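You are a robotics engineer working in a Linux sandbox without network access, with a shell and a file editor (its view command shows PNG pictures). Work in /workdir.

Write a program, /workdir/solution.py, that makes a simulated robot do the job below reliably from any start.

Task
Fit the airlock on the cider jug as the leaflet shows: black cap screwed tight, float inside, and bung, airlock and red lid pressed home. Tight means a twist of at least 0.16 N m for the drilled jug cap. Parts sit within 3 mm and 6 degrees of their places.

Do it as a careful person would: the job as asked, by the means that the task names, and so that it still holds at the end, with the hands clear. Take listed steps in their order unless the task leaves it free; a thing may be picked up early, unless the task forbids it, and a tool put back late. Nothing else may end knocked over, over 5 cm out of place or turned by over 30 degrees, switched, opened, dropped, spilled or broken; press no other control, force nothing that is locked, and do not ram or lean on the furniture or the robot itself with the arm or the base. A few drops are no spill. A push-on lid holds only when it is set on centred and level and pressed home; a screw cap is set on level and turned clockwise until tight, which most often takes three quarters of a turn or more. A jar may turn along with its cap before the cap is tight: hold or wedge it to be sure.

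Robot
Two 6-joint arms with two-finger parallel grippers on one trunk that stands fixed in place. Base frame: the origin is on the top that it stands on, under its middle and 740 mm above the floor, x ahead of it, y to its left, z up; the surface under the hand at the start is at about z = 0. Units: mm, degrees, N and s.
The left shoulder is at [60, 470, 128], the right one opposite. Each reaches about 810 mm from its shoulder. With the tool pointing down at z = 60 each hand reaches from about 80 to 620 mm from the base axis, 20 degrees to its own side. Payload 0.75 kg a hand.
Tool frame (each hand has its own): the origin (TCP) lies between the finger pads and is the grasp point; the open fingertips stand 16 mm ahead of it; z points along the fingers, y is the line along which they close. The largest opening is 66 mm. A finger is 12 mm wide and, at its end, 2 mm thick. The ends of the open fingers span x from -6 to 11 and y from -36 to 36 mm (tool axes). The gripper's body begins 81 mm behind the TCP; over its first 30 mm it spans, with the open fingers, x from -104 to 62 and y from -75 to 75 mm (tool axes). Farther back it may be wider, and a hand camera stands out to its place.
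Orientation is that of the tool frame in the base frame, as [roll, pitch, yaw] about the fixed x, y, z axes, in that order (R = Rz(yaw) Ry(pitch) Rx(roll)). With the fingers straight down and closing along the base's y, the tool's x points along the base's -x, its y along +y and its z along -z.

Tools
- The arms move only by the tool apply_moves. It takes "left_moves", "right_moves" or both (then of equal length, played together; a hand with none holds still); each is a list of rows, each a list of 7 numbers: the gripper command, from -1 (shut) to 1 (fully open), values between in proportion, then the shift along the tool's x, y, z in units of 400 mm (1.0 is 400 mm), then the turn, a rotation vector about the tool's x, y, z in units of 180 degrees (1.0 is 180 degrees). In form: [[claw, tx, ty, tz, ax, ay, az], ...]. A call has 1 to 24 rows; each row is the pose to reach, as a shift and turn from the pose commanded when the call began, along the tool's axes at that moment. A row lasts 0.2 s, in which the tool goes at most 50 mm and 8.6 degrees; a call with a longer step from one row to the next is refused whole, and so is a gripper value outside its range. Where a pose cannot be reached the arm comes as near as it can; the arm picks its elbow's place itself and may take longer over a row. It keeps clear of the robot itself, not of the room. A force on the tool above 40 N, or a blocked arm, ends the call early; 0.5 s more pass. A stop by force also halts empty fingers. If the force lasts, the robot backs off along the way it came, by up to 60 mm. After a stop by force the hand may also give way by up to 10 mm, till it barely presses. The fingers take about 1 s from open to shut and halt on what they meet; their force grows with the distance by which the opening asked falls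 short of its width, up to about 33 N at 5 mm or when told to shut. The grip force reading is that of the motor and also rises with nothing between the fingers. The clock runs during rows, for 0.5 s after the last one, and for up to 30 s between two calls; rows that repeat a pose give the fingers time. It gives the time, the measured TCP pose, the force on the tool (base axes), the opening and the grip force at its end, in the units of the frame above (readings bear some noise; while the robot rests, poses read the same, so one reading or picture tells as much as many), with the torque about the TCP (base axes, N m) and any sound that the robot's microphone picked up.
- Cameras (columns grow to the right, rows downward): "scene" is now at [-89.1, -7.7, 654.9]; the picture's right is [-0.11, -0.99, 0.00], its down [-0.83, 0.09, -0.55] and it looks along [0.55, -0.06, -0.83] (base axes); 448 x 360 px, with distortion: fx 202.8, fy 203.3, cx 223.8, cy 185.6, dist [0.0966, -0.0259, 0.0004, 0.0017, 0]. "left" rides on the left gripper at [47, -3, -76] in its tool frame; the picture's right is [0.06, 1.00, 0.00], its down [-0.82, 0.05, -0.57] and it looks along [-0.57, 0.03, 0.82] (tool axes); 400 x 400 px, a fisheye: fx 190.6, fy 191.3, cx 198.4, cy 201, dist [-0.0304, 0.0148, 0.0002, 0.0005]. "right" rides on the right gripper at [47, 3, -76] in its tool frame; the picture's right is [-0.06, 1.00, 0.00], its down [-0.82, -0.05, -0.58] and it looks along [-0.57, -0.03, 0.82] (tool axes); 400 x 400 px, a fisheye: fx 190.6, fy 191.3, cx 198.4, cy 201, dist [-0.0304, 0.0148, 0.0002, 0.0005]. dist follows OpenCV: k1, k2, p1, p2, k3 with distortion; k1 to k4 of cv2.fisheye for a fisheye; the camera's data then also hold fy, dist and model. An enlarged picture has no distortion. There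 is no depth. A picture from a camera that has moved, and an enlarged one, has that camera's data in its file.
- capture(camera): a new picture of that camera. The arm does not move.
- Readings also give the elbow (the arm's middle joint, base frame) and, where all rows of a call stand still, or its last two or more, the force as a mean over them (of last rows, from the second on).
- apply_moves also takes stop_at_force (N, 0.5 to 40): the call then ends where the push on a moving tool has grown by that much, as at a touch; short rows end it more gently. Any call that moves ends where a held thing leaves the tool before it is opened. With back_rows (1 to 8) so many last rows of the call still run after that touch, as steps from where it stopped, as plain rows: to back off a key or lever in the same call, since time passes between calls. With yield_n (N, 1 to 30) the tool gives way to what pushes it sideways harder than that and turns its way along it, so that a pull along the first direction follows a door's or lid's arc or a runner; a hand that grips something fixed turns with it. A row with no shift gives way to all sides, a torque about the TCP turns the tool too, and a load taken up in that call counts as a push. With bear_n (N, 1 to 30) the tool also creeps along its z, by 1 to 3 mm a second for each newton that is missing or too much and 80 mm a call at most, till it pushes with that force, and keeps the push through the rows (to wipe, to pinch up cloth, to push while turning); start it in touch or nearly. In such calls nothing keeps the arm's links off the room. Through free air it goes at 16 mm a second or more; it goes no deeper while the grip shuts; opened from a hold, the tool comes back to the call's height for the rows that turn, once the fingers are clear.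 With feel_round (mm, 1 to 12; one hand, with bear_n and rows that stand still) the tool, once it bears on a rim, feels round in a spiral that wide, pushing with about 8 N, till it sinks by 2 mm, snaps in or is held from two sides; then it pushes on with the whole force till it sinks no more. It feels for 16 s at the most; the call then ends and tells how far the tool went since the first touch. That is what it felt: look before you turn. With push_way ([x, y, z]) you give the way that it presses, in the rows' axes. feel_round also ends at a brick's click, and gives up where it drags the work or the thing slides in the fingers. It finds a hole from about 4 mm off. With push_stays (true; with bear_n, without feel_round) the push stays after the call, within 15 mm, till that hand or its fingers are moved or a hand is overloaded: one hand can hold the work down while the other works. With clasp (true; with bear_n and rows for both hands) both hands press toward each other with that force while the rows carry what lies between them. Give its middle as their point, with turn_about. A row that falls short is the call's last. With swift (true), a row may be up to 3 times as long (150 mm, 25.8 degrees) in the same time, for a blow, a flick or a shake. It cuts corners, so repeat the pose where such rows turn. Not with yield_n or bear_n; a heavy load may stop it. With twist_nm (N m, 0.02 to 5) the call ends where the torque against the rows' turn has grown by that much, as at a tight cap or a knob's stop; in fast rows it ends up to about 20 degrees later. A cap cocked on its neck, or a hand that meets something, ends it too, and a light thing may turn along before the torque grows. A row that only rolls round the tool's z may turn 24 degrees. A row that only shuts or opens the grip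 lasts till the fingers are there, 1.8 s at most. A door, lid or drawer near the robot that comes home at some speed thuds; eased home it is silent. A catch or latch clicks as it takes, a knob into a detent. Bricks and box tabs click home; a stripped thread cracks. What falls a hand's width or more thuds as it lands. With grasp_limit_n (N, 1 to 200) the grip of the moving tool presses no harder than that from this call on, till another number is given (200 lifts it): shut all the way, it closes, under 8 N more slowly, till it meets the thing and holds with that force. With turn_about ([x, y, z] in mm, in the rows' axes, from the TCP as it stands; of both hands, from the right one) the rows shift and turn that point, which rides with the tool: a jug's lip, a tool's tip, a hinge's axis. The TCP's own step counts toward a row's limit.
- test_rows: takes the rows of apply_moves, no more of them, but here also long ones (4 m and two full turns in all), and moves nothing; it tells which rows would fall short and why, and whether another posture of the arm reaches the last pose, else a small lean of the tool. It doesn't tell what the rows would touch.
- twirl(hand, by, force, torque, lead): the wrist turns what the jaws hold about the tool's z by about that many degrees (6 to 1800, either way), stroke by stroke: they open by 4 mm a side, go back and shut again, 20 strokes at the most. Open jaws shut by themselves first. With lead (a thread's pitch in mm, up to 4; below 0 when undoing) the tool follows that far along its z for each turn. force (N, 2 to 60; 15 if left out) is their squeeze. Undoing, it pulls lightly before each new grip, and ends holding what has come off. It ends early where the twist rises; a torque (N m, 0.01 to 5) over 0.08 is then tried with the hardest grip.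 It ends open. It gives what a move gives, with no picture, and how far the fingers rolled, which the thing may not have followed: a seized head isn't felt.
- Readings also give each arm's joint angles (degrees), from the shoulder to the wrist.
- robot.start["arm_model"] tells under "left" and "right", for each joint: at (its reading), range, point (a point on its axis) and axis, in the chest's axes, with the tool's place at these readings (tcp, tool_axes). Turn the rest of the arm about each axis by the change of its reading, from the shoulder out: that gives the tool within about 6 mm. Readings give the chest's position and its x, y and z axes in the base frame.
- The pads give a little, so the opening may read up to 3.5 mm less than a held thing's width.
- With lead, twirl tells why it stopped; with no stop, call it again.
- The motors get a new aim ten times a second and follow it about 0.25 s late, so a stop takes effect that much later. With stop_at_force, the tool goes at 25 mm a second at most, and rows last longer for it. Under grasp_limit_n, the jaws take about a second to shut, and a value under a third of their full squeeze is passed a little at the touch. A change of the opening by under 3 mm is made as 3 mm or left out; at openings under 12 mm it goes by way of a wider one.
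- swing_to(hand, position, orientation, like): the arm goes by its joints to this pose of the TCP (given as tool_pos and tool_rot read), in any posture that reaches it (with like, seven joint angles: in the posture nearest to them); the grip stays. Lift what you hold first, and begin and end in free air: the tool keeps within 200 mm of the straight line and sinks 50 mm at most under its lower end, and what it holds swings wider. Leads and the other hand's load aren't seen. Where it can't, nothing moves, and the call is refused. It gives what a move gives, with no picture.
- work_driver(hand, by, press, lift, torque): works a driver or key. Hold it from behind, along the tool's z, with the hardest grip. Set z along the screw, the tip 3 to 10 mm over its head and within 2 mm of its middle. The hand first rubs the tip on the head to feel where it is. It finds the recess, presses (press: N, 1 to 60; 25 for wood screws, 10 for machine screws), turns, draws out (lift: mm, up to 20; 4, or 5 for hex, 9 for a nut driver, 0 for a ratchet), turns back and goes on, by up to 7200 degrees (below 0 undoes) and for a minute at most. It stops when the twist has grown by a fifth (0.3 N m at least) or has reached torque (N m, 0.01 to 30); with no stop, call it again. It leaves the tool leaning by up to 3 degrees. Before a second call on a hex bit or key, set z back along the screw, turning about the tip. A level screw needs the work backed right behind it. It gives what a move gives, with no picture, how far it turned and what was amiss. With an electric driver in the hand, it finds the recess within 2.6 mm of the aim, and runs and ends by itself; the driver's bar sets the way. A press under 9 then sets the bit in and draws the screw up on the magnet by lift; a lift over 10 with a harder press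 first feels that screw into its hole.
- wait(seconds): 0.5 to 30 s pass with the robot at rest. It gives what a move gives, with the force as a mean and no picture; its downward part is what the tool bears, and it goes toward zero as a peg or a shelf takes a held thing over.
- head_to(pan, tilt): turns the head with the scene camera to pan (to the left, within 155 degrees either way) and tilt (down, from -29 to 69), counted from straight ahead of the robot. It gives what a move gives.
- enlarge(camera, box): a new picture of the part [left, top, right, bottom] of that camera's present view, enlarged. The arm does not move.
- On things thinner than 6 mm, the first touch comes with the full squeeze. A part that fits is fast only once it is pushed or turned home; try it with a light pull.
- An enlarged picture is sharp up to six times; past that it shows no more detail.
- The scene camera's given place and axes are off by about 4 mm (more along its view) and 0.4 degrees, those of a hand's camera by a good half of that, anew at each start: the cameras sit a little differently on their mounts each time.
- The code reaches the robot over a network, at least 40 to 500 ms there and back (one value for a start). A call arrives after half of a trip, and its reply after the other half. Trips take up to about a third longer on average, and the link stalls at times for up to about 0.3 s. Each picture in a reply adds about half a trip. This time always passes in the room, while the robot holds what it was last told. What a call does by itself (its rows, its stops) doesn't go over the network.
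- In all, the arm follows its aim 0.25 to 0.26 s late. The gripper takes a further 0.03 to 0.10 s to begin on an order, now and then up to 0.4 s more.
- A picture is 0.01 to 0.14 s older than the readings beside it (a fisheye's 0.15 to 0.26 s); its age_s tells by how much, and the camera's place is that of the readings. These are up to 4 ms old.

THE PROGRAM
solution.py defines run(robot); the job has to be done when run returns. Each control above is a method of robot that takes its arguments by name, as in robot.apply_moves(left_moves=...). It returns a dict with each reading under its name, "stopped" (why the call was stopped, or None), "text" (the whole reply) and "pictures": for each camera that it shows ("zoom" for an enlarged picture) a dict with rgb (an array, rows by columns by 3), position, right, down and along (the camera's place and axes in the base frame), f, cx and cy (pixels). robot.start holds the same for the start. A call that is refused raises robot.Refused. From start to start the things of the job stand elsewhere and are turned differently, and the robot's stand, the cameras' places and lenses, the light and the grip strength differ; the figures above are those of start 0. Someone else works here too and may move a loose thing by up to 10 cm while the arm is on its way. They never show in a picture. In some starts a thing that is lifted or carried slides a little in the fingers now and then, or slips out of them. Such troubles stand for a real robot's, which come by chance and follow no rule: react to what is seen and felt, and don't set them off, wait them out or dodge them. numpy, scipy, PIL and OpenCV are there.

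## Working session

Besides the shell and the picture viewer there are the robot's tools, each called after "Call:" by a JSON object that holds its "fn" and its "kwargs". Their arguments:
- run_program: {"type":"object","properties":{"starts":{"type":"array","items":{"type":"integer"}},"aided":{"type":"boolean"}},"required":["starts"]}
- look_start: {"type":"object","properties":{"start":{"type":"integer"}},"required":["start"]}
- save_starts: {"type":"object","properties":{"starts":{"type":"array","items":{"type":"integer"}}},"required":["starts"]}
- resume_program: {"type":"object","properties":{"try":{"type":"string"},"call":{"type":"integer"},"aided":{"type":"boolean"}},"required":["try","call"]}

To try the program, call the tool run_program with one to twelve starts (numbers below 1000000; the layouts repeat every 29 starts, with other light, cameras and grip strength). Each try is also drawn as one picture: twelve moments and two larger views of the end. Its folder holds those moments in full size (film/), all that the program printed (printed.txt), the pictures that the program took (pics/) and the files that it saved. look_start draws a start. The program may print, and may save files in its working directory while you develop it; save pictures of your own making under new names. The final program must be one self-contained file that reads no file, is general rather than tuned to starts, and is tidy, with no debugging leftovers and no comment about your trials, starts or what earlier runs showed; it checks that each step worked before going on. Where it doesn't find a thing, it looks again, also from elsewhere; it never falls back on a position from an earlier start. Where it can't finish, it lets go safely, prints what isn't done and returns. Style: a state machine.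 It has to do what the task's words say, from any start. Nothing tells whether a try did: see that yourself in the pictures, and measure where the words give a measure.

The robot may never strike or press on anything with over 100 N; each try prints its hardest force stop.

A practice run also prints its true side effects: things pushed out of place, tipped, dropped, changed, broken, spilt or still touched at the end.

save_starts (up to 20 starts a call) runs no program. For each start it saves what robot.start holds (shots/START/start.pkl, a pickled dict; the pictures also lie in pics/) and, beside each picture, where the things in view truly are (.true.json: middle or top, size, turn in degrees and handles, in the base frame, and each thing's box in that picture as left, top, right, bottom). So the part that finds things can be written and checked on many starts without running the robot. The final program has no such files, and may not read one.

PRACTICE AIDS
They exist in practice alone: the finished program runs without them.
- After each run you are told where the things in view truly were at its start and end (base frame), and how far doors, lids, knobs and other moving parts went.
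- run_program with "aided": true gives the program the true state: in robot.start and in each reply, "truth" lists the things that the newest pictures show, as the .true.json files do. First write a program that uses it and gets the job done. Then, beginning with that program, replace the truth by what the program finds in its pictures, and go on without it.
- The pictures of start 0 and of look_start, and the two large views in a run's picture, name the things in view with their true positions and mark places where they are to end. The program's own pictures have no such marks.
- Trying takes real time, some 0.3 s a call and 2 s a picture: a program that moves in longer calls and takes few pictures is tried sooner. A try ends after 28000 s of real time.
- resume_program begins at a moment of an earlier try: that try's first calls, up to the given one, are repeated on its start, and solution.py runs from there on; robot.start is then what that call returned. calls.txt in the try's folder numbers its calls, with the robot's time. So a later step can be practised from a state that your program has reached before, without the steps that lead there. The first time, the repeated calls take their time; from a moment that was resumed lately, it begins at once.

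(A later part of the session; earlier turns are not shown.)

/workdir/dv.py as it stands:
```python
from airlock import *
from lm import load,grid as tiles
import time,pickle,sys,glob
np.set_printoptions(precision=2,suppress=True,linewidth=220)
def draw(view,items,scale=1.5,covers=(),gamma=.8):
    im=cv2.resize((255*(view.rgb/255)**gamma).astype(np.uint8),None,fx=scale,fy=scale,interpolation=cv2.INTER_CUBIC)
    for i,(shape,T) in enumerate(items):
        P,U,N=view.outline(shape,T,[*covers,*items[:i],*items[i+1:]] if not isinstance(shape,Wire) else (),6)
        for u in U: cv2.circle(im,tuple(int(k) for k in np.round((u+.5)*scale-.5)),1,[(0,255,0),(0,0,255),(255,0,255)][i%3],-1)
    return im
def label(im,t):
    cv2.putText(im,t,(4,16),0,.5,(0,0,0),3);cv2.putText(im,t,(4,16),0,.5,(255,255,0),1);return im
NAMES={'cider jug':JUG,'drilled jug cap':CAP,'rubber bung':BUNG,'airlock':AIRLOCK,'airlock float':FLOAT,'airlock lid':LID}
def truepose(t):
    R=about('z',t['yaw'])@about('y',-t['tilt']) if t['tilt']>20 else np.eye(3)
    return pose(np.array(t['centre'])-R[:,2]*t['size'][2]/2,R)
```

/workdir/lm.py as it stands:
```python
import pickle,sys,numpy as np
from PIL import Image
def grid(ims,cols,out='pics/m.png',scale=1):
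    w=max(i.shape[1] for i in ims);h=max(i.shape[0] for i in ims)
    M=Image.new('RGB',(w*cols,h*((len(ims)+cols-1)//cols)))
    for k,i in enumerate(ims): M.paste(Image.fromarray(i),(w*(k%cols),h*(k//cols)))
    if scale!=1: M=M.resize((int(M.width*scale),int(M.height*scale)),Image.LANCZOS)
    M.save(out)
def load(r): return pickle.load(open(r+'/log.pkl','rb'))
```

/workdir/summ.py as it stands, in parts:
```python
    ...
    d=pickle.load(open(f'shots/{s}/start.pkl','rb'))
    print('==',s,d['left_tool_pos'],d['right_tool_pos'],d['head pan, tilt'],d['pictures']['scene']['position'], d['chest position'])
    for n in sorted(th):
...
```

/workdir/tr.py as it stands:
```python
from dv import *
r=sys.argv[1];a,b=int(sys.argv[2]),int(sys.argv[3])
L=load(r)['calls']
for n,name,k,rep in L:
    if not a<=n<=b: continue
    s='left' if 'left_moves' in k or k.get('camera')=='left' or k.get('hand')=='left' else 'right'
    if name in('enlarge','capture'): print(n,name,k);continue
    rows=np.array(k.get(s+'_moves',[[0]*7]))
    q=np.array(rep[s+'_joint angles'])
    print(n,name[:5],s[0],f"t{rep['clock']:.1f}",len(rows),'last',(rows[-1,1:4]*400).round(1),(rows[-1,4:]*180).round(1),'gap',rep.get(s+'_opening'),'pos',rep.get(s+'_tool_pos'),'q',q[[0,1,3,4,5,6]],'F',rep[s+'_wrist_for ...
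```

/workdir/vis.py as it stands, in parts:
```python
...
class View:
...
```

```bash
cd /workdir && grep -n -E "bung|MOVED" runs/019_start155/log.txt | head -30; echo; sed -n '/> pick      bung/,/> plan      lock/p' runs/019_start158/log.txt | cut -c1-150
```

```text
8:   map#0 bung (array([106., -42.,  13.]), array([0., 0., 1.]))
49:> plan      bung l c154 t219 gap 62.1 F [ 6.2 -5.6  2.7] q [-34.  -3.  91. -35.  78.  67.]
50:> pick      bung l c154 t219 gap 62.1 F [ 6.2 -5.6  2.7] q [-34.  -3.  91. -35.  78.  67.]
54:   MOVED c162 rubber bung [117.0, -41.0, 13.0]->[173.0, -30.0, 14.0]
55:   fit#12 c162 bung q=0.23 shift [-29.2  22.6   6.6] tilt [ 0.1 -0.1 -0. ]
56:   TROUBLE pick c162: Trouble('the bung is not where it was')
57:> back_off  bung l c162 t228 gap 47.1 F [  4.5 -12.2  -1.8] q [-68.  34.  77. -45.  75. 104.]
58:> survey    bung l c165 t233 gap 47.1 F [ 0.  -1.2 -4.8] q [-68.  30.  70. -43.  84.  96.]
64:   map#1 bung (array([169., -31.,  13.]), array([0., 0., 1.]))
65:> plan      bung l c174 t243 gap 47.1 F [ 0.1 -1.7 -4.4] q [ 29. -35.  96.  -0. 105.  -0.]
66:> pick      bung l c174 t243 gap 47.1 F [ 0.1 -1.7 -4.4] q [ 29. -35.  96.  -0. 105.  -0.]
71:   fit#13 c184 bung q=0.39 shift [14.3  2.9 -2.9] tilt [-0.3  0.  -0. ]
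72:   TROUBLE pick c184: Trouble('the bung is not where it was')
73:> back_off  bung l c184 t259 gap 47.1 F [-2.8  8.3  1.8] q [-67.  18. 100. -39.  41.  65.]
74:> survey    bung l c188 t265 gap 47.1 F [ 0.  -1.4 -4.5] q [-67.  12.  84. -28.  60.  50.]
80:   map#2 bung (array([170., -31.,  13.]), array([0., 0., 1.]))
81:> plan      bung l c196 t272 gap 47.1 F [2.5 0.3 2.1] q [ 29. -35.  96.  -0. 105.   0.]
82:> pick      bung l c196 t272 gap 47.1 F [2.5 0.3 2.1] q [ 29. -35.  96.  -0. 105.   0.]
87:   fit#14 c206 bung q=0.40 shift [14.2  5.5 -1.3] tilt [ 0.   0.1 -0. ]
88:   TROUBLE pick c206: Trouble('the bung is not where it was')
89:> back_off  bung l c206 t288 gap 47.1 F [-2.8  5.6  1.4] q [-67.  18. 100. -39.  40.  65.]
90:> survey    bung l c210 t295 gap 47.1 F [ 1.8 -1.3 -4.6] q [-67.  11.  85. -28.  60.  50.]
96:   map#3 bung (array([169., -31.,  13.]), array([0., 0., 1.]))
97:> plan      bung l c218 t302 gap 47.1 F [3.6 0.8 4.6] q [ 30. -35.  95.  -0. 105.   1.]
98:> pick      bung l c218 t302 gap 47.1 F [3.6 0.8 4.6] q [ 30. -35.  95.  -0. 105.   1.]
103:   fit#15 c228 bung q=0.42 shift [15.   5.2 -1.4] tilt [ 0.   0.3 -0. ]
104:   TROUBLE pick c228: Trouble('the bung is not where it was')
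105:> back_off  bung l c228 t318 gap 47.1 F [-2.8  7.7  0.4] q [-67.  18. 100. -39.  41.  65.]
106:> survey    bung l c232 t325 gap 47.1 F [ 0.3 -0.2 -4.9] q [-67.  11.  85. -29.  60.  50.]
112:   map#4 bung None

> pick      bung l c164 t268 gap 62.3 F [11.  -5.4  4.4] q [-28.  11.  74. -37.  90.  80.]
   watch#11 c166 0.16
   watch#12 c168 0.21
   watch#13 c170 0.18
   watch#14 c172 0.17
   watch#15 c174 0.18
   fit#13 c176 bung q=0.91 shift [-2.5 -2.1  0.7] tilt [ 0.1  0.  -0. ]
   fit#14 c178 bung q=0.87 shift [ 0.2 -0.1 -0.3] tilt [-0.1 -0.  -0. ]
   fit#15 c185 bung q=0.71 shift [-0.1  0.6  0.6] tilt [ 0.6 -0.4 -0. ]
> carry     bung l c185 t295 gap 18.0 F [ 0.  -0.9 -5.4] q [ -75.   -2.  129.   38.   59. -110.] off [-133.4   53.1 -164.1]
   watch#16 c186 0.15
   watch#17 c188 0.15
   watch#18 c190 0.14
   fit#16 c192 black cap q=0.91 shift [ 0.  -0.4  0.4] tilt [-0.3  0.2 -0. ]
> set_on    bung l c192 t305 gap 18.0 F [ 5.3 -4.7  3.6] q [-45.  -7.  92.   0.  60.  -7.] off [ 1.7 -0.2 38.8]
   fit#17 c193 bung q=0.72 shift [ 0.1 -0.  -0.1] tilt [-0.1  0.   0. ]
   fit#18 c195 black cap q=0.91 shift [-0.1  0.1  0.3] tilt [-0.2  0.3 -0. ]
   fit#19 c196 bung q=0.78 shift [ 1.4 -1.1 -0.8] tilt [-0.7  0.1 -0. ]
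   fit#20 c201 black cap q=0.89 shift [-0.2  0.2  0. ] tilt [-0.2  0.1 -0. ]
   fit#21 c211 bung q=0.77 shift [-1.5  1.1  0.8] tilt [ 0.8 -0.1 -0. ]
   fit#22 c213 black cap q=0.90 shift [ 0.4  0.  -0.2] tilt [-0.2  0.2 -0. ]
   fit#23 c214 bung q=0.71 shift [ 0.1 -0.1 -0. ] tilt [-0.1 -0.  -0. ]
   fit#24 c219 black cap q=0.89 shift [-0.1 -0.2  0.3] tilt [-0.1  0.2 -0. ]
   fit#25 c228 bung q=0.75 shift [-0.1  0.1  0.1] tilt [ 0.  -0.1 -0. ]
   fit#26 c231 black cap q=0.90 shift [-0.1 -0.1 -0.3] tilt [-0.1  0.1 -0. ]
   fit#27 c232 bung q=0.72 shift [ 1.4 -1.2 -0.8] tilt [-0.4  0.6 -0. ]
   fit#28 c237 black cap q=0.89 shift [0.1 0.1 0.3] tilt [-0.1  0.2 -0. ]
   fit#29 c247 bung q=0.74 shift [-1.5  1.2  0.9] tilt [ 0.7 -0.4 -0. ]
   fit#30 c249 black cap q=0.93 shift [ 0.  -0.2 -0.2] tilt [-0.2  0.2 -0. ]
   fit#31 c250 bung q=0.74 shift [ 1.3 -1.1 -0.7] tilt [-0.7  0.5 -0. ]
   fit#32 c254 black cap q=0.90 shift [0.1 0.3 0.1] tilt [-0.1  0.1 -0. ]
   fit#33 c263 bung q=0.76 shift [-1.3  1.   0.7] tilt [ 0.7 -0.5 -0. ]
   fit#34 c265 black cap q=0.88 shift [-0.1 -0.1 -0. ] tilt [-0.1  0.1 -0. ]
   fit#35 c266 bung q=0.71 shift [ 0.1 -0.1 -0.1] tilt [-0.2 -0.  -0. ]
   fit#36 c271 black cap q=0.91 shift [ 0.1  0.1 -0. ] tilt [-0.1  0.1 -0. ]
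   TROUBLE set_on c280: Trouble('the bung does not go in')
> back_off  bung l c280 t416 gap 24.2 F [-5.1  4.3 -3.6] q [-45.  -7.  96.   1.  56.  -7.] off [ 1.5  1.9 15.2]
> survey    bung l c282 t419 gap 24.2 F [-4.9  5.2 -5.1] q [-45.  -6.  91.   1.  62.  -7.] off [ 2.   2.5 42.9]
   map#2 jug (array([377., 161., 116.]), array([0., 0., 1.]))
   map#2 airlock (array([228.,  72.,  18.]), array([-0.5,  0.8,  0. ]))
   map#2 red lid (array([291., -99.,   6.]), array([0., 0., 1.]))
   map#2 float (array([198., -48.,  18.]), array([0., 0., 1.]))
   map#2 block (array([ 205., -164.,    0.]), array([0., 0., 1.]))
> plan      bung l c290 t425 gap 24.2 F [4.1 0.6 4.6] q [ 29. -35.  95.   0. 105.  -1.] off [-157.7  406.1  108.4]
> carry     bung l c290 t425 gap 24.2 F [4.1 0.6 4.6] q [ 29. -35.  95.   0. 105.  -1.] off [-157.7  406.1  108.4]
   fit#37 c292 black cap q=0.86 shift [-3.  -1.9 -0.5] tilt [-0.2  0.1 -0. ]
> set_on    bung l c292 t436 gap 24.2 F [-4.   5.6 -4.4] q [-48.  -7.  91.   9.  62. -21.] off [ 1.9  4.4 40.8]
   fit#38 c293 bung q=0.71 shift [ 0. -0. -0.] tilt [0.1 0.1 0. ]
   fit#39 c295 black cap q=0.87 shift [-0.1  0.1  0.2] tilt [-0.1  0.1 -0. ]
   fit#40 c296 bung q=0.72 shift [-0.1  0.   0. ] tilt [ 0.   0.1 -0. ]
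   fit#41 c301 black cap q=0.90 shift [ 0.3 -0.1  0.3] tilt [-0.1  0.1 -0. ]
> press     bung l c312 t462 gap 24.2 F [-3.5 -0.2 10.4] q [-48.  -7.  99.  10.  54. -23.] off [ 0.2 -0.5  1.5]
   !! call 314 heard snap
> inspect   bung l c317 t469 gap 47.1 F [-1.8  3.6 -4. ] q [-48.  -6.  93.   9.  60. -23.]
   fit#42 c319 bung q=0.89 shift [-0.4  0.1 -0.1] tilt [ 0.4 -0.2 -0. ]
   proud 0.3
> plan      lock l c319 t471 gap 47.1 F [-2.5  2.7 -4.2] q [-48.  -6.  93.   9.  61. -22.]
```

```bash
cd /workdir && find runs -name "cp_*.pkl" -delete; grep -h "fit#.* bung" runs/018_start4/log.txt | head -30; cat > b1.py <<'E'
from dv import *
ims=[]
for r in ['018_start4','018_start7','018_start25','018_start3']:
    F=load('runs/'+r)['fits']
    B=[(i,f) for i,f in enumerate(F) if f['name']=='bung' and f['squash']<1]
    for i,f in [B[0],B[1],B[-1]]:
        v=View(f['pic'],f['camera'])
        print(r,i,f['squash'],f['pic']['f'],f['q'])
        ims.append(label(draw(v,[],1.3),f"{r} #{i} {f['squash']:.2f} q{f['q']:.2f}"))
tiles(ims,3,'pics/m.png',.9)
E
python3 b1.py
```

```text
   fit#13 c146 bung q=0.88 shift [-11.4   0.4  -3.1] tilt [ 1.1  1.3 -0. ]
   fit#14 c149 bung q=0.87 shift [-0.7 -0.2 -0.7] tilt [ 0.1  0.5 -0. ]
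   fit#15 c153 bung q=0.76 shift [ 0.9  1.1 -0.7] tilt [ 0.2 -0.1  0. ]
   fit#16 c155 bung q=0.77 shift [ 0.  0. -0.] tilt [ 0. -0.  0.]
   fit#17 c177 bung q=0.78 shift [0.1 1.4 3.1] tilt [ 0.2 -0.6 -0. ]
   fit#18 c179 bung q=0.79 shift [0.4 0.1 0.2] tilt [ 0.8 -0.9 -0. ]
   fit#19 c186 bung q=0.81 shift [2.3 1.5 0.2] tilt [-0.4  0.   0. ]
   fit#21 c189 bung q=0.76 shift [ 0.1 -0.1  0. ] tilt [-0.4  0.2 -0. ]
   fit#23 c192 bung q=0.67 shift [-2.3 -3.7  1.5] tilt [ 0.1  1.2 -0. ]
   fit#25 c206 bung q=0.78 shift [ 1.   1.6 -0.7] tilt [ 0.3 -0.6 -0. ]
   fit#27 c210 bung q=0.75 shift [-0.2 -0.4  0.1] tilt [-0.1  0.1 -0. ]
   fit#29 c224 bung q=0.77 shift [ 0.3  0.4 -0.2] tilt [ 0.  -0.2  0. ]
   fit#31 c227 bung q=0.73 shift [-0.2 -0.4  0.1] tilt [-0.1  0.2 -0. ]
   fit#33 c250 bung q=0.84 shift [-0.5 -0.5 -0.1] tilt [ 0.6 -0.  -0. ]
   fit#38 c275 bung q=0.81 shift [-3.5  1.   3.3] tilt [-0.1 -0.1 -0. ]
   fit#40 c278 bung q=0.83 shift [ 0.8  1.  -1.5] tilt [ 0.3 -0.3 -0. ]
   fit#42 c282 bung q=0.83 shift [-0.2  0.5 -0.1] tilt [ 0.4 -0.3 -0. ]
018_start4 15 0.7222222222222222 492.1 0.7562598859239487
018_start4 16 0.7222222222222222 505.8 0.7718172280362754
018_start4 31 0.9518518518518518 476.8 0.7324899571974853
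018_start7 15 0.7185185185185184 483.3 0.8167766372326352
018_start7 17 0.7185185185185184 503.2 0.7717058467039332
018_start7 19 0.862962962962963 488.4 0.7233564098232896
018_start25 13 0.8037037037037037 466.7 0.786511782272962
018_start25 15 0.8037037037037037 472.6 0.7314644302689634
018_start25 17 0.99 467.4 0.7030276613821559
018_start3 21 0.7074074074074074 494.5 0.7373132385956449
018_start3 23 0.7074074074074074 511.9 0.733114891030125
018_start3 25 0.9555555555555556 502.4 0.697611181451557
```

View /workdir/pics/m.png

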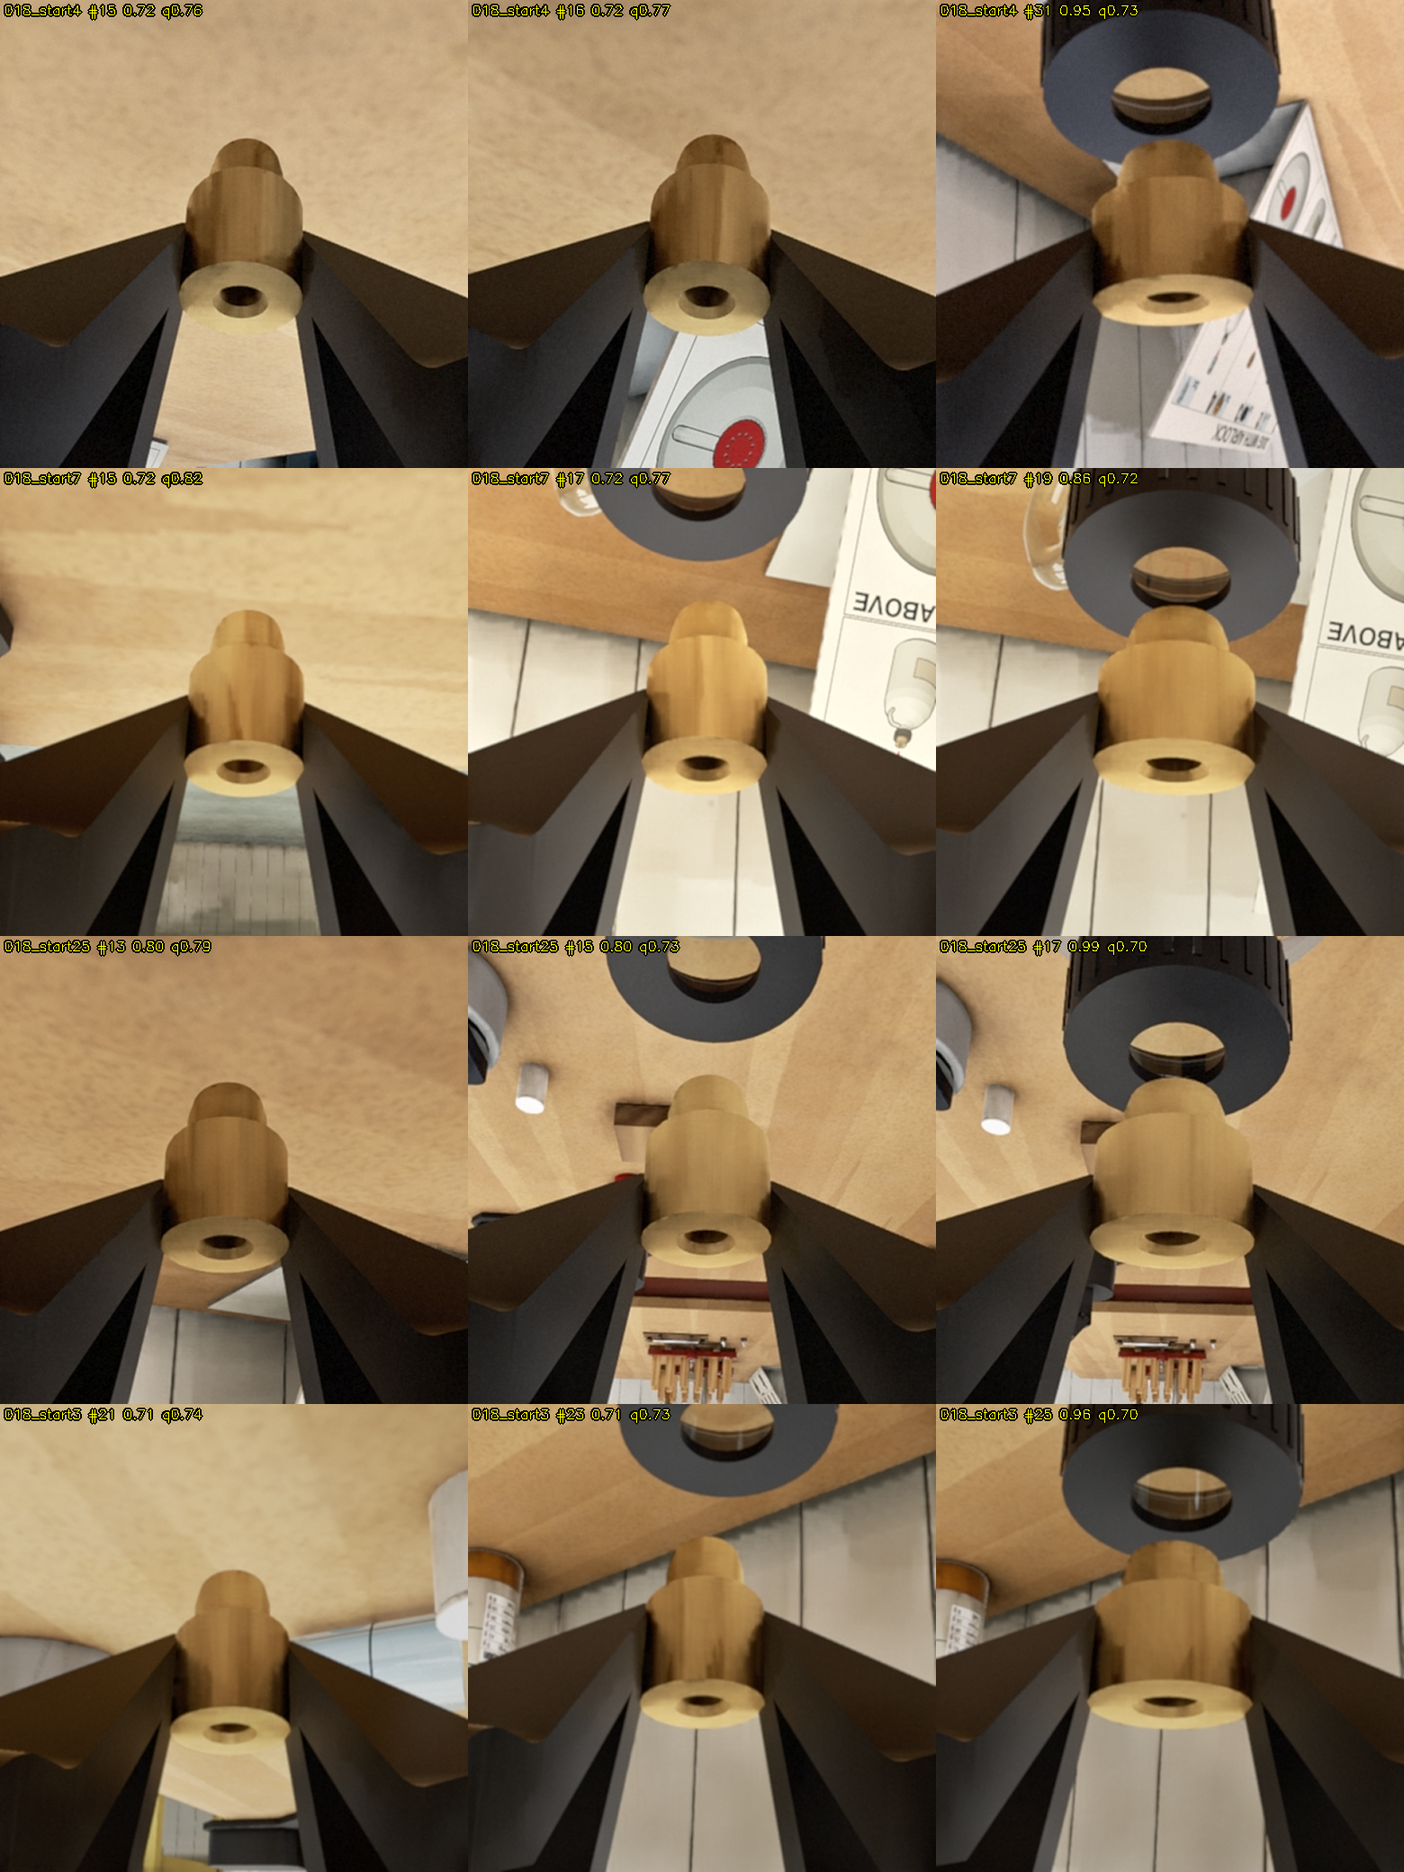

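```bash
cd /workdir && cat > solution.py <<'E'
def run(robot):
    for box in ([150,100,250,300],[150,20,250,380],[100,150,300,250],[160,10,240,200],[160,200,240,390],[120,40,280,360],[170,170,230,230],[185,150,215,250],[100,60,300,340],[150,5,250,395],[20,150,120,250]):
        try:
            p=robot.enlarge(camera='left',box=box)['pictures']['zoom']
            print(box,p['rgb'].shape,p['f'],p['cx'],p['cy'],p.get('fy'),p['along'])
        except Exception as e: print(box,repr(e))
E
```

```text
(no output)
```

Call:
{"fn": "run_program", "kwargs": {"starts": [0], "aided": true}}

```text
start 0: the program ran to its end; ended at 3 s after 11 calls; force stops 0; side effects: none; picture: runs/020_start0/film.png
truly, at the start (base frame, mm): cider jug middle [387.0, 188.0, 116.0], turned 100.0 degrees; airlock float middle [357.0, -224.0, 18.0], turned 42.0 degrees; drilled jug cap middle [92.0, 63.0, 8.0], turned -71.0 degrees; rubber bung middle [268.0, 137.0, 13.0], turned -5.0 degrees; airlock middle [158.0, -282.0, 18.0], turned 76.0 degrees; airlock lid middle [167.0, 106.0, 7.0], turned 0.0 degrees; airlock block middle [200.0, -120.0, 13.0], turned -90.0 degrees; leaflet middle [591.0, 428.0, 133.0], turned -91.0 degrees
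truly, at the end (base frame, mm): cider jug middle [387.0, 188.0, 116.0], turned 100.0 degrees; airlock float middle [357.0, -224.0, 18.0], turned 42.0 degrees; drilled jug cap middle [92.0, 63.0, 8.0], turned -71.0 degrees; rubber bung middle [268.0, 137.0, 13.0], turned -5.0 degrees; airlock middle [158.0, -282.0, 18.0], turned 76.0 degrees; airlock lid middle [167.0, 106.0, 7.0], turned 0.0 degrees; airlock block middle [200.0, -120.0, 13.0], turned -90.0 degrees; leaflet middle [591.0, 428.0, 133.0], turned -91.0 degrees
[150, 100, 250, 300] (400, 400, 3) 333.4 196.4 202.2 None [ 0.5644  0.0442 -0.8243]
[150, 20, 250, 380] (400, 400, 3) 135.4 197.9 202.1 None [ 0.5663  0.0426 -0.8231]
[100, 150, 300, 250] (400, 400, 3) 332.3 195.8 201.9 None [ 0.5664  0.0425 -0.8231]
[160, 10, 240, 200] (400, 400, 3) 242.8 196.3 401.1 None [ 0.5663  0.0425 -0.8231]
[160, 200, 240, 390] (400, 400, 3) 246.9 196.2 1.1 None [ 0.5663  0.0425 -0.8231]
[120, 40, 280, 360] (400, 400, 3) 159.4 197.4 202.1 None [ 0.5663  0.0426 -0.8232]
[170, 170, 230, 230] (400, 400, 3) 1248.7 188.9 206.9 None [ 0.5662  0.0426 -0.8232]
[185, 150, 215, 250] (400, 400, 3) 743.3 193.3 204.1 None [ 0.5662  0.0426 -0.8232]
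[100, 60, 300, 340] (400, 400, 3) 188.9 196.8 202.1 None [ 0.5662  0.0427 -0.8232]
[150, 5, 250, 395] (400, 400, 3) 113.2 198.0 202.2 None [ 0.5661  0.0427 -0.8232]
[20, 150, 120, 250] (400, 400, 3) 391.9 571.6 203.2 None [ 0.5661  0.0427 -0.8233]
```

```bash
cd /workdir && for d in runs/018* runs/019*; do echo -n "$d "; grep -h "twists" $d/log.txt | awk '{printf "%s(%s) ", $2, $NF}'; grep -h "twists" $d/log.txt | tail -1; done
```

```text
runs/018_start1 5(7.7) 27(3.5) 49(0.0)    twists 49 [0.12 0.14 0.15 0.21 0.38 0.76] proud 0.0
runs/018_start15 5(3.3) 12(-0.1) 19(1.1) 26(0.0) 33(-1.8) 40(-6.8) 47(-5.1) 49(-5.3)    twists 49 [0.09 0.08 0.22 0.35 0.27 0.65] proud -5.3
runs/018_start25 9(5.4) 31(2.1) 49(-0.1)    twists 49 [0.13 0.17 0.15 0.27 0.41 0.67] proud -0.1
runs/018_start3 4(4.4) 9(0.9) 14(-1.2) 22(1.7) 27(-0.4) 32(-1.8) 37(-2.4) 42(-2.4) 47(-4.5) 51(-7.6) 52(-0.1)    twists 52 [0.1  0.15 0.11 0.24 0.31 0.55] proud -0.1
runs/018_start4 6(10.1) 18(9.0) 30(4.3) 42(2.8) 49(0.3)    twists 49 [0.14 0.13 0.13 0.14 0.28 0.59] proud 0.3
runs/018_start7 11(3.8) 23(3.0) 35(0.7) 48(-1.6) 50(-2.3)    twists 50 [0.1  0.22 0.21 0.39 0.39 0.52] proud -2.3
runs/019_start1 6(8.3) 28(4.0) 50(-0.3) 51(1.3)    twists 51 [0.18 0.22 0.4  0.26 0.44 0.54] proud 1.3
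runs/019_start145 3(10.2) 25(5.3) 47(1.5) 49(2.2)    twists 49 [0.11 0.13 0.06 0.24 0.31 0.65] proud 2.2
runs/019_start147 6(8.5) 27(6.3) 48(2.8) 49(3.5)    twists 49 [0.12 0.15 0.15 0.27 0.44 0.74] proud 3.5
runs/019_start150 10(-4.4) 31(-3.1) 49(-7.8)    twists 49 [0.15 0.15 0.22 0.44 0.35 0.63] proud -7.8
runs/019_start151 1(6.8) 22(4.1) 43(2.2) 49(-0.2)    twists 49 [0.15 0.13 0.11 0.34 0.43 0.58] proud -0.2
runs/019_start153 10(7.2) 31(3.4) 49(-0.2)    twists 49 [0.15 0.03 0.13 0.32 0.49 0.61] proud -0.2
runs/019_start154 7(6.1) 18(3.7) 29(0.8) 40(1.6) 49(-1.4)    twists 49 [0.1  0.16 0.08 0.16 0.35 0.57] proud -1.4
runs/019_start155 4(7.3) 26(3.6) 48(0.4) 50(0.4)    twists 50 [0.12 0.14 0.32 0.44 0.3  0.59] proud 0.4
runs/019_start156 2(9.2) 11(7.6) 20(8.1) 29(5.6) 38(4.1) 47(3.6) 49(-3.1)    twists 49 [0.12 0.13 0.12 0.21 0.44 0.55] proud -3.1
runs/019_start157 2(5.8) 8(3.6) 14(3.5) 20(3.3) 26(1.0) 32(-4.1) 38(-1.0) 44(-1.3) 49(-2.7)    twists 49 [0.13 0.09 0.28 0.32 0.3  0.66] proud -2.7
runs/019_start158 2(8.4) 24(5.2) 46(1.7) 48(3.4)    twists 48 [0.19 0.14 0.17 0.16 0.36 0.6 ] proud 3.4
runs/019_start25 9(5.1) 31(3.6) 46(1.5) 48(1.1)    twists 48 [0.11 0.12 0.17 0.19 0.32 0.53] proud 1.1
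```

```bash
cd /workdir && python3 tr.py runs/018_start4 241 248; python3 tr.py runs/018_start7 173 180;  python3 tr.py runs/018_start25 166 172; python3 tr.py runs/018_start3 228 254; python3 - <<'E'
import glob,re,collections
Q=collections.defaultdict(list)
for f in glob.glob('runs/01[89]*/log.txt'):
    st=None;k=0
    for l in open(f):
        if l.startswith('>'): st=l.split()[1];k=0
        m=re.match(r'   fit#\d+ c\d+ (.*) q=([\d.]+)',l)
        if m:
            Q[(m[1],st,k if st=='pick' else '')].append(float(m[2]));k+=1
import numpy as np
for k in sorted(Q,key=str): print(k,len(Q[k]),np.round(np.percentile(Q[k],[0,10,50,100]),2))
E
```

```text
241 apply r t354.9 2 last [ 1.6 -0.5  1.2] [-0.   0.1  0.3] gap 24.0 pos [438.3, -166.5, 255.2] q [ 30.4   2.3  91.3  25.9  53.7 -33.6] F [7.3, 5.4, 4.7]
242 apply r t356.2 2 last [ 6.7 -1.4  9. ] [-0.6  1.6  0.3] gap 24.0 pos [438.2, -166.6, 255.0] q [ 30.3   2.2  91.5  26.3  53.5 -33.9] F [-1.2, -0.2, 5.0]
243 apply r t357.4 2 last [10.1 -1.   8.7] [-0.5  2.   0.3] gap 24.0 pos [438.1, -166.6, 254.9] q [ 30.3   2.2  91.5  26.4  53.5 -33.8] F [-0.2, 1.8, 10.6]
244 apply r t358.7 2 last [ 9.9 -0.7  8.8] [-0.5  2.   0.3] gap 24.0 pos [437.8, -166.5, 254.7] q [ 30.3   2.2  91.5  26.4  53.6 -33.9] F [2.2, 3.0, 22.1]
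245 apply r t359.9 2 last [ 9.4 -0.5  8.9] [-0.5  1.9  0.3] gap 24.0 pos [438.2, -166.3, 253.8] q [ 30.3   2.3  91.6  26.4  53.5 -34. ] F [2.2, 1.7, 26.7]
246 apply r t361.8 5 last [-37.    6.4 -37. ] [ 1.7 -7.7 -1.6] gap 24.0 pos [438.2, -166.2, 253.9] q [ 30.3   2.3  91.5  26.3  53.6 -33.9] F [-1.5, -0.6, -1.8]
247 apply r t363.1 1 last [0. 0. 0.] [-0.  0. -0.] gap 47.0 pos [438.3, -166.0, 254.1] q [ 30.4   2.3  91.5  26.3  53.5 -34.1] F [1.4, 1.9, 1.0]
248 apply r t364.5 3 last [-22.9   3.5 -28.2] [ 0.4 -0.8 -0.6] gap 47.0 pos [438.4, -166.7, 282.2] q [ 30.3   2.3  86.   24.5  58.8 -31.4] F [0.1, -0.8, -4.6]
173 apply l t286.7 2 last [ 6.1 -2.8  8.5] [-1.   0.1  0.7] gap 24.1 pos [362.2, 97.7, 265.5] q [ 67.4  14.6  74.2 -43.2  83.1  80.3] F [-3.3, -0.6, 6.3]
174 apply l t288.0 2 last [ 0.6 -0.2  2.2] [-0.3  0.   0.6] gap 24.1 pos [362.1, 97.5, 265.4] q [ 67.5  14.7  74.2 -43.5  83.3  80.2] F [-7.5, 9.7, 3.2]
175 apply l t289.4 2 last [ 2.3 -0.4  2.4] [-0.   0.7 -0.2] gap 24.1 pos [362.1, 97.5, 265.3] q [ 67.5  14.7  74.2 -43.5  83.3  80.2] F [-5.0, -1.1, 10.4]
176 apply l t290.8 2 last [10.8 -0.6  6.1] [-0.9  1.3  0.9] gap 24.1 pos [362.2, 97.5, 265.2] q [ 67.5  14.7  74.2 -43.4  83.2  80.1] F [-3.4, -0.1, 17.6]
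177 apply l t292.1 2 last [10.1 -0.6  6.5] [-0.9  1.2  0.9] gap 24.1 pos [362.0, 97.8, 264.3] q [ 67.4  14.7  74.2 -43.2  83.3  80. ] F [-3.2, -0.6, 25.6]
178 apply l t293.9 4 last [-22.3   3.  -27.4] [ 3.  -2.9 -1.9] gap 24.1 pos [362.0, 97.5, 264.1] q [ 67.4  14.8  74.1 -43.2  83.4  79.8] F [1.1, 1.0, -1.6]
179 apply l t295.3 1 last [0. 0. 0.] [ 0. -0.  0.] gap 47.1 pos [361.3, 97.5, 263.5] q [ 67.4  14.8  74.1 -43.   83.5  79.8] F [0.2, 1.8, -1.4]
180 apply l t297.0 3 last [-16.1  -1.1 -18. ] [-0.5  0.6 -0. ] gap 47.1 pos [360.2, 98.6, 289.4] q [ 67.4  15.1  68.6 -42.4  87.6  76.8] F [-4.4, 9.7, -6.1]
166 apply l t211.5 2 last [ 1.3 -0.   1.5] [0.2 0.2 0. ] gap 26.0 pos [200.8, 253.0, 266.0] q [ 29.9 -38.7 126.6  38.8  70.7 -65.9] F [1.1, -3.9, 3.4]
167 apply l t212.5 2 last [ 0.5 -0.7  1.9] [-0.   0.1  0.5] gap 26.0 pos [200.6, 252.4, 265.4] q [ 30.2 -38.7 126.7  38.5  70.4 -65.9] F [0.6, 2.2, 5.0]
168 apply l t213.6 2 last [ 6.9 -1.   3.9] [ 0.7  1.3 -0.4] gap 26.0 pos [200.4, 252.3, 265.2] q [ 30.4 -38.8 126.8  38.4  70.1 -66. ] F [2.6, -0.1, 15.4]
169 apply l t214.6 2 last [ 6.6 -0.4  3.9] [ 0.6  1.2 -0.4] gap 26.0 pos [200.4, 252.4, 263.8] q [ 30.4 -38.7 126.8  38.3  70.1 -66. ] F [2.1, -0.2, 17.9]
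170 apply l t215.8 3 last [-17.9   1.8 -12.8] [-2.3 -3.1  1.3] gap 26.0 pos [200.7, 252.5, 264.0] q [ 30.3 -38.7 126.8  38.4  70.2 -66. ] F [0.2, -2.5, -1.8]
171 apply l t217.0 1 last [0. 0. 0.] [ 0.  0. -0.] gap 47.0 pos [200.7, 252.9, 263.7] q [ 30.3 -38.7 126.8  38.3  70.3 -66. ] F [0.4, -1.2, -1.1]
172 apply l t218.2 3 last [-20.7   0.9 -21.3] [0.2 0.1 0.3] gap 47.0 pos [199.4, 253.8, 290.4] q [ 30.3 -38.3 121.4  37.2  74.6 -63.3] F [-2.7, 1.5, -5.6]
228 apply l t276.4 2 last [ 3.6 -1.2 10.5] [-0.1  1.2  0.4] gap 24.1 pos [453.1, 32.1, 247.0] q [ 51.1  22.1  64.1 -10.8  56.7  14.2] F [-8.7, 9.5, -3.9]
229 apply l t277.4 2 last [ 0.9  2.4 -6. ] [-0.2 -0.7  0.3] gap 24.1 pos [453.5, 32.8, 247.1] q [ 51.1  21.6  65.1 -11.2  55.6  14.1] F [9.5, -11.0, 5.3]
230 apply l t278.4 2 last [ 0.4 -1.7  8.9] [ 0.2  0.5 -0.7] gap 24.1 pos [453.3, 32.1, 247.2] q [ 51.2  21.8  64.7 -11.   55.9  14.3] F [-9.5, 12.0, -3.7]
231 apply l t279.4 2 last [15.6  0.5 11.3] [-0.5  3.2  0.2] gap 24.1 pos [453.1, 32.6, 247.2] q [ 51.1  21.9  64.5 -11.   56.3  14.4] F [-1.5, 3.5, 6.3]
232 apply l t280.4 2 last [12.2  1.  12.3] [-0.4  2.5  0.1] gap 24.1 pos [453.3, 32.6, 247.0] q [ 51.1  22.   64.3 -10.9  56.6  14.5] F [-0.3, -2.0, 15.5]
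233 apply l t281.3 2 last [11.6 -0.7 12.3] [-0.3  2.4  0.2] gap 24.1 pos [453.3, 32.8, 247.0] q [ 51.1  22.   64.3 -10.9  56.7  14.5] F [-0.9, 2.1, 17.8]
234 apply l t282.3 2 last [11.5  0.3 12.4] [-0.4  2.4  0.1] gap 24.1 pos [453.3, 32.9, 247.0] q [ 51.1  22.   64.3 -10.8  56.7  14.4] F [-3.1, 2.4, 25.3]
235 apply l t283.2 2 last [10.1 -0.8 10.4] [-0.2  2.2  0.2] gap 24.1 pos [453.4, 33.0, 247.0] q [ 51.1  22.   64.3 -10.8  56.7  14.4] F [1.6, -2.5, 33.2]
236 apply l t284.2 2 last [-0.4 -0.6 -0.3] [ 0.1 -0.1  0. ] gap 24.1 pos [453.4, 33.0, 247.0] q [ 51.1  22.   64.2 -10.8  56.7  14.4] F [-1.4, 3.5, 31.2]
237 apply l t285.1 2 last [2.4 1.4 2.5] [-0.2  0.6 -0. ] gap 24.1 pos [453.4, 33.0, 247.0] q [ 51.1  22.   64.3 -10.9  56.7  14.4] F [3.8, -4.2, 38.3]
238 apply l t287.3 8 last [-52.9   0.6 -75.5] [  1.7 -12.8  -0.7] gap 24.1 pos [453.0, 32.6, 247.2] q [ 51.1  22.1  64.1 -10.8  56.9  14.3] F [-2.1, 5.1, -5.3]
239 apply l t288.9 1 last [0. 0. 0.] [-0.  0.  0.] gap 47.0 pos [451.6, 31.3, 247.5] q [ 51.2  22.1  64.1 -10.5  56.8  14.3] F [-0.4, -0.7, 0.9]
240 apply l t290.1 3 last [-17.   -1.3 -17.7] [ 0.4  0.5 -0.1] gap 47.0 pos [452.0, 31.5, 274.3] q [ 51.2  23.   57.4 -10.1  62.7  13.4] F [-8.6, 9.5, -6.0]
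241 apply l t291.6 3 last [-12.    2.7 -17.9] [  7.6 -10.4   7.1] gap 19.1 pos [452.7, 29.2, 287.8] q [48.1 16.8 68.5  0.7 47.1 -1.9] F [8.3, -10.8, 4.1]
242 enlarge {'camera': 'left', 'box': [148, 45, 269, 166]}
243 apply l t292.9 3 last [20.6  0.6 12.4] [-0.1 -0.3  0.2] gap 19.1 pos [449.7, 32.9, 264.6] q [48.  15.5 74.9  1.1 41.8 -2.5] F [7.1, -9.5, 3.8]
244 apply l t293.9 2 last [-1.5  1.6  0.1] [-0.3 -0.4 -0.4] gap 19.1 pos [452.1, 33.5, 266.2] q [47.9 15.5 75.   0.9 41.2 -2.5] F [6.7, -8.1, 1.7]
245 apply l t294.8 2 last [ 2.3 -1.6  0.3] [ 0.3  0.7 -0.2] gap 19.1 pos [451.9, 34.6, 264.9] q [47.8 15.4 75.1  0.7 41.4 -2.2] F [8.0, -8.7, 1.9]
246 apply l t295.8 2 last [ 0.9 -6.6  8. ] [0.6 0.4 0.5] gap 19.1 pos [450.3, 33.2, 264.6] q [47.9 15.6 74.9  1.5 41.8 -2.3] F [-6.4, 8.0, -3.8]
247 apply l t296.8 2 last [9.2 0.4 5.7] [-0.3  0.7  0.6] gap 19.1 pos [451.1, 33.2, 261.5] q [48.  15.7 75.3  0.8 41.2 -2.3] F [1.9, -1.2, 3.0]
248 apply l t297.7 2 last [-6.4 -0.  -9.4] [ 0.1 -1.7 -0. ] gap 19.1 pos [450.8, 32.9, 261.2] q [48.  15.5 75.9  0.9 40.4 -2.4] F [7.9, -9.0, 4.1]
249 apply l t298.7 2 last [ 9.5  4.9 12.2] [-0.2  1.4 -0.3] gap 19.1 pos [451.2, 31.6, 261.1] q [48.  15.5 76.2  1.2 39.6 -2.9] F [-1.0, -0.6, 5.2]
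250 apply l t299.6 2 last [-6.6  1.8 -3.7] [-0.4 -0.4 -0.5] gap 19.1 pos [451.9, 31.8, 261.4] q [48.  15.7 75.5  0.8 40.4 -2.6] F [-7.8, 7.5, -2.5]
251 apply l t300.6 2 last [17.1 -1.  10.2] [ 0.2  3.1 -0. ] gap 19.1 pos [451.3, 32.5, 261.1] q [48.  15.7 75.5  0.9 40.8 -2.6] F [0.7, -2.4, 9.9]
252 apply l t301.6 2 last [14.7 -1.1 11.1] [0.2 2.6 0. ] gap 19.1 pos [451.5, 33.5, 260.0] q [48.  15.7 75.5  0.7 41.1 -2.3] F [-0.5, 1.0, 15.9]
253 apply l t302.9 4 last [-31.4  -0.8 -29.4] [-0.2 -5.7  0.4] gap 19.1 pos [450.8, 33.3, 260.3] q [48.  15.8 75.3  0.9 41.5 -2.4] F [-1.9, 1.8, -2.7]
254 apply l t304.1 3 last [-14.2   0.6  -9.6] [-0.   0.5 -0.2] gap 19.1 pos [450.8, 33.6, 278.7] q [48.  15.8 71.6  0.8 45.2 -2.3] F [-7.3, 7.7, -4.0]
('airlock', 'carry', '') 31 [0.76 0.78 0.83 0.91]
('airlock', 'inspect', '') 35 [0.32 0.35 0.77 0.92]
('airlock', 'pick', 0) 21 [0.31 0.41 0.87 0.93]
('airlock', 'pick', 1) 18 [0.86 0.88 0.92 0.96]
('airlock', 'pick', 2) 18 [0.78 0.8  0.84 0.89]
('airlock', 'put_down', '') 1 [0.8 0.8 0.8 0.8]
('airlock', 'set_on', '') 178 [0.39 0.47 0.69 0.94]
('black cap', 'carry', '') 18 [0.86 0.88 0.92 0.97]
('black cap', 'inspect', '') 18 [0.85 0.87 0.92 0.96]
('black cap', 'pick', 0) 20 [0.14 0.92 0.96 1.  ]
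('black cap', 'pick', 1) 19 [0.1  0.89 0.94 0.98]
('black cap', 'pick', 2) 18 [0.81 0.9  0.93 0.98]
('black cap', 'regrip', '') 72 [0.79 0.83 0.89 0.95]
('black cap', 'set_on', '') 113 [0.48 0.85 0.91 0.98]
('bung', 'carry', '') 18 [0.81 0.83 0.88 0.98]
('bung', 'inspect', '') 17 [0.82 0.83 0.85 0.9 ]
('bung', 'pick', 0) 27 [0.23 0.38 0.84 0.94]
('bung', 'pick', 1) 18 [0.73 0.78 0.82 0.89]
('bung', 'pick', 2) 18 [0.71 0.75 0.78 0.85]
('bung', 'put_down', '') 1 [0.77 0.77 0.77 0.77]
('bung', 'set_on', '') 111 [0.21 0.68 0.77 1.  ]
('bung', 'tamp', '') 1 [0.82 0.82 0.82 0.82]
('crown', 'inspect', '') 10 [0.62 0.68 0.76 0.86]
('float', 'inspect', '') 14 [0.38 0.45 0.53 0.65]
('float', 'pick', 0) 17 [0.83 0.86 0.96 0.99]
('float', 'pick', 1) 17 [0.25 0.81 0.86 0.93]
('float', 'pick', 2) 16 [0.72 0.8  0.83 0.92]
('float', 'set_on', '') 34 [0.68 0.73 0.8  0.93]
('neck', 'carry', '') 21 [0.45 0.58 0.74 0.85]
('neck', 'set_on', '') 51 [0.28 0.57 0.74 0.86]
('red lid', 'inspect', '') 15 [0.78 0.82 0.92 0.96]
('red lid', 'pick', 0) 19 [0.93 0.95 0.98 0.99]
('red lid', 'pick', 1) 19 [0.84 0.86 0.92 0.97]
('red lid', 'pick', 2) 19 [0.73 0.76 0.82 0.9 ]
('red lid', 'put_down', '') 4 [0.72 0.74 0.81 0.9 ]
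('red lid', 'set_on', '') 32 [0.74 0.81 0.85 0.94]
```

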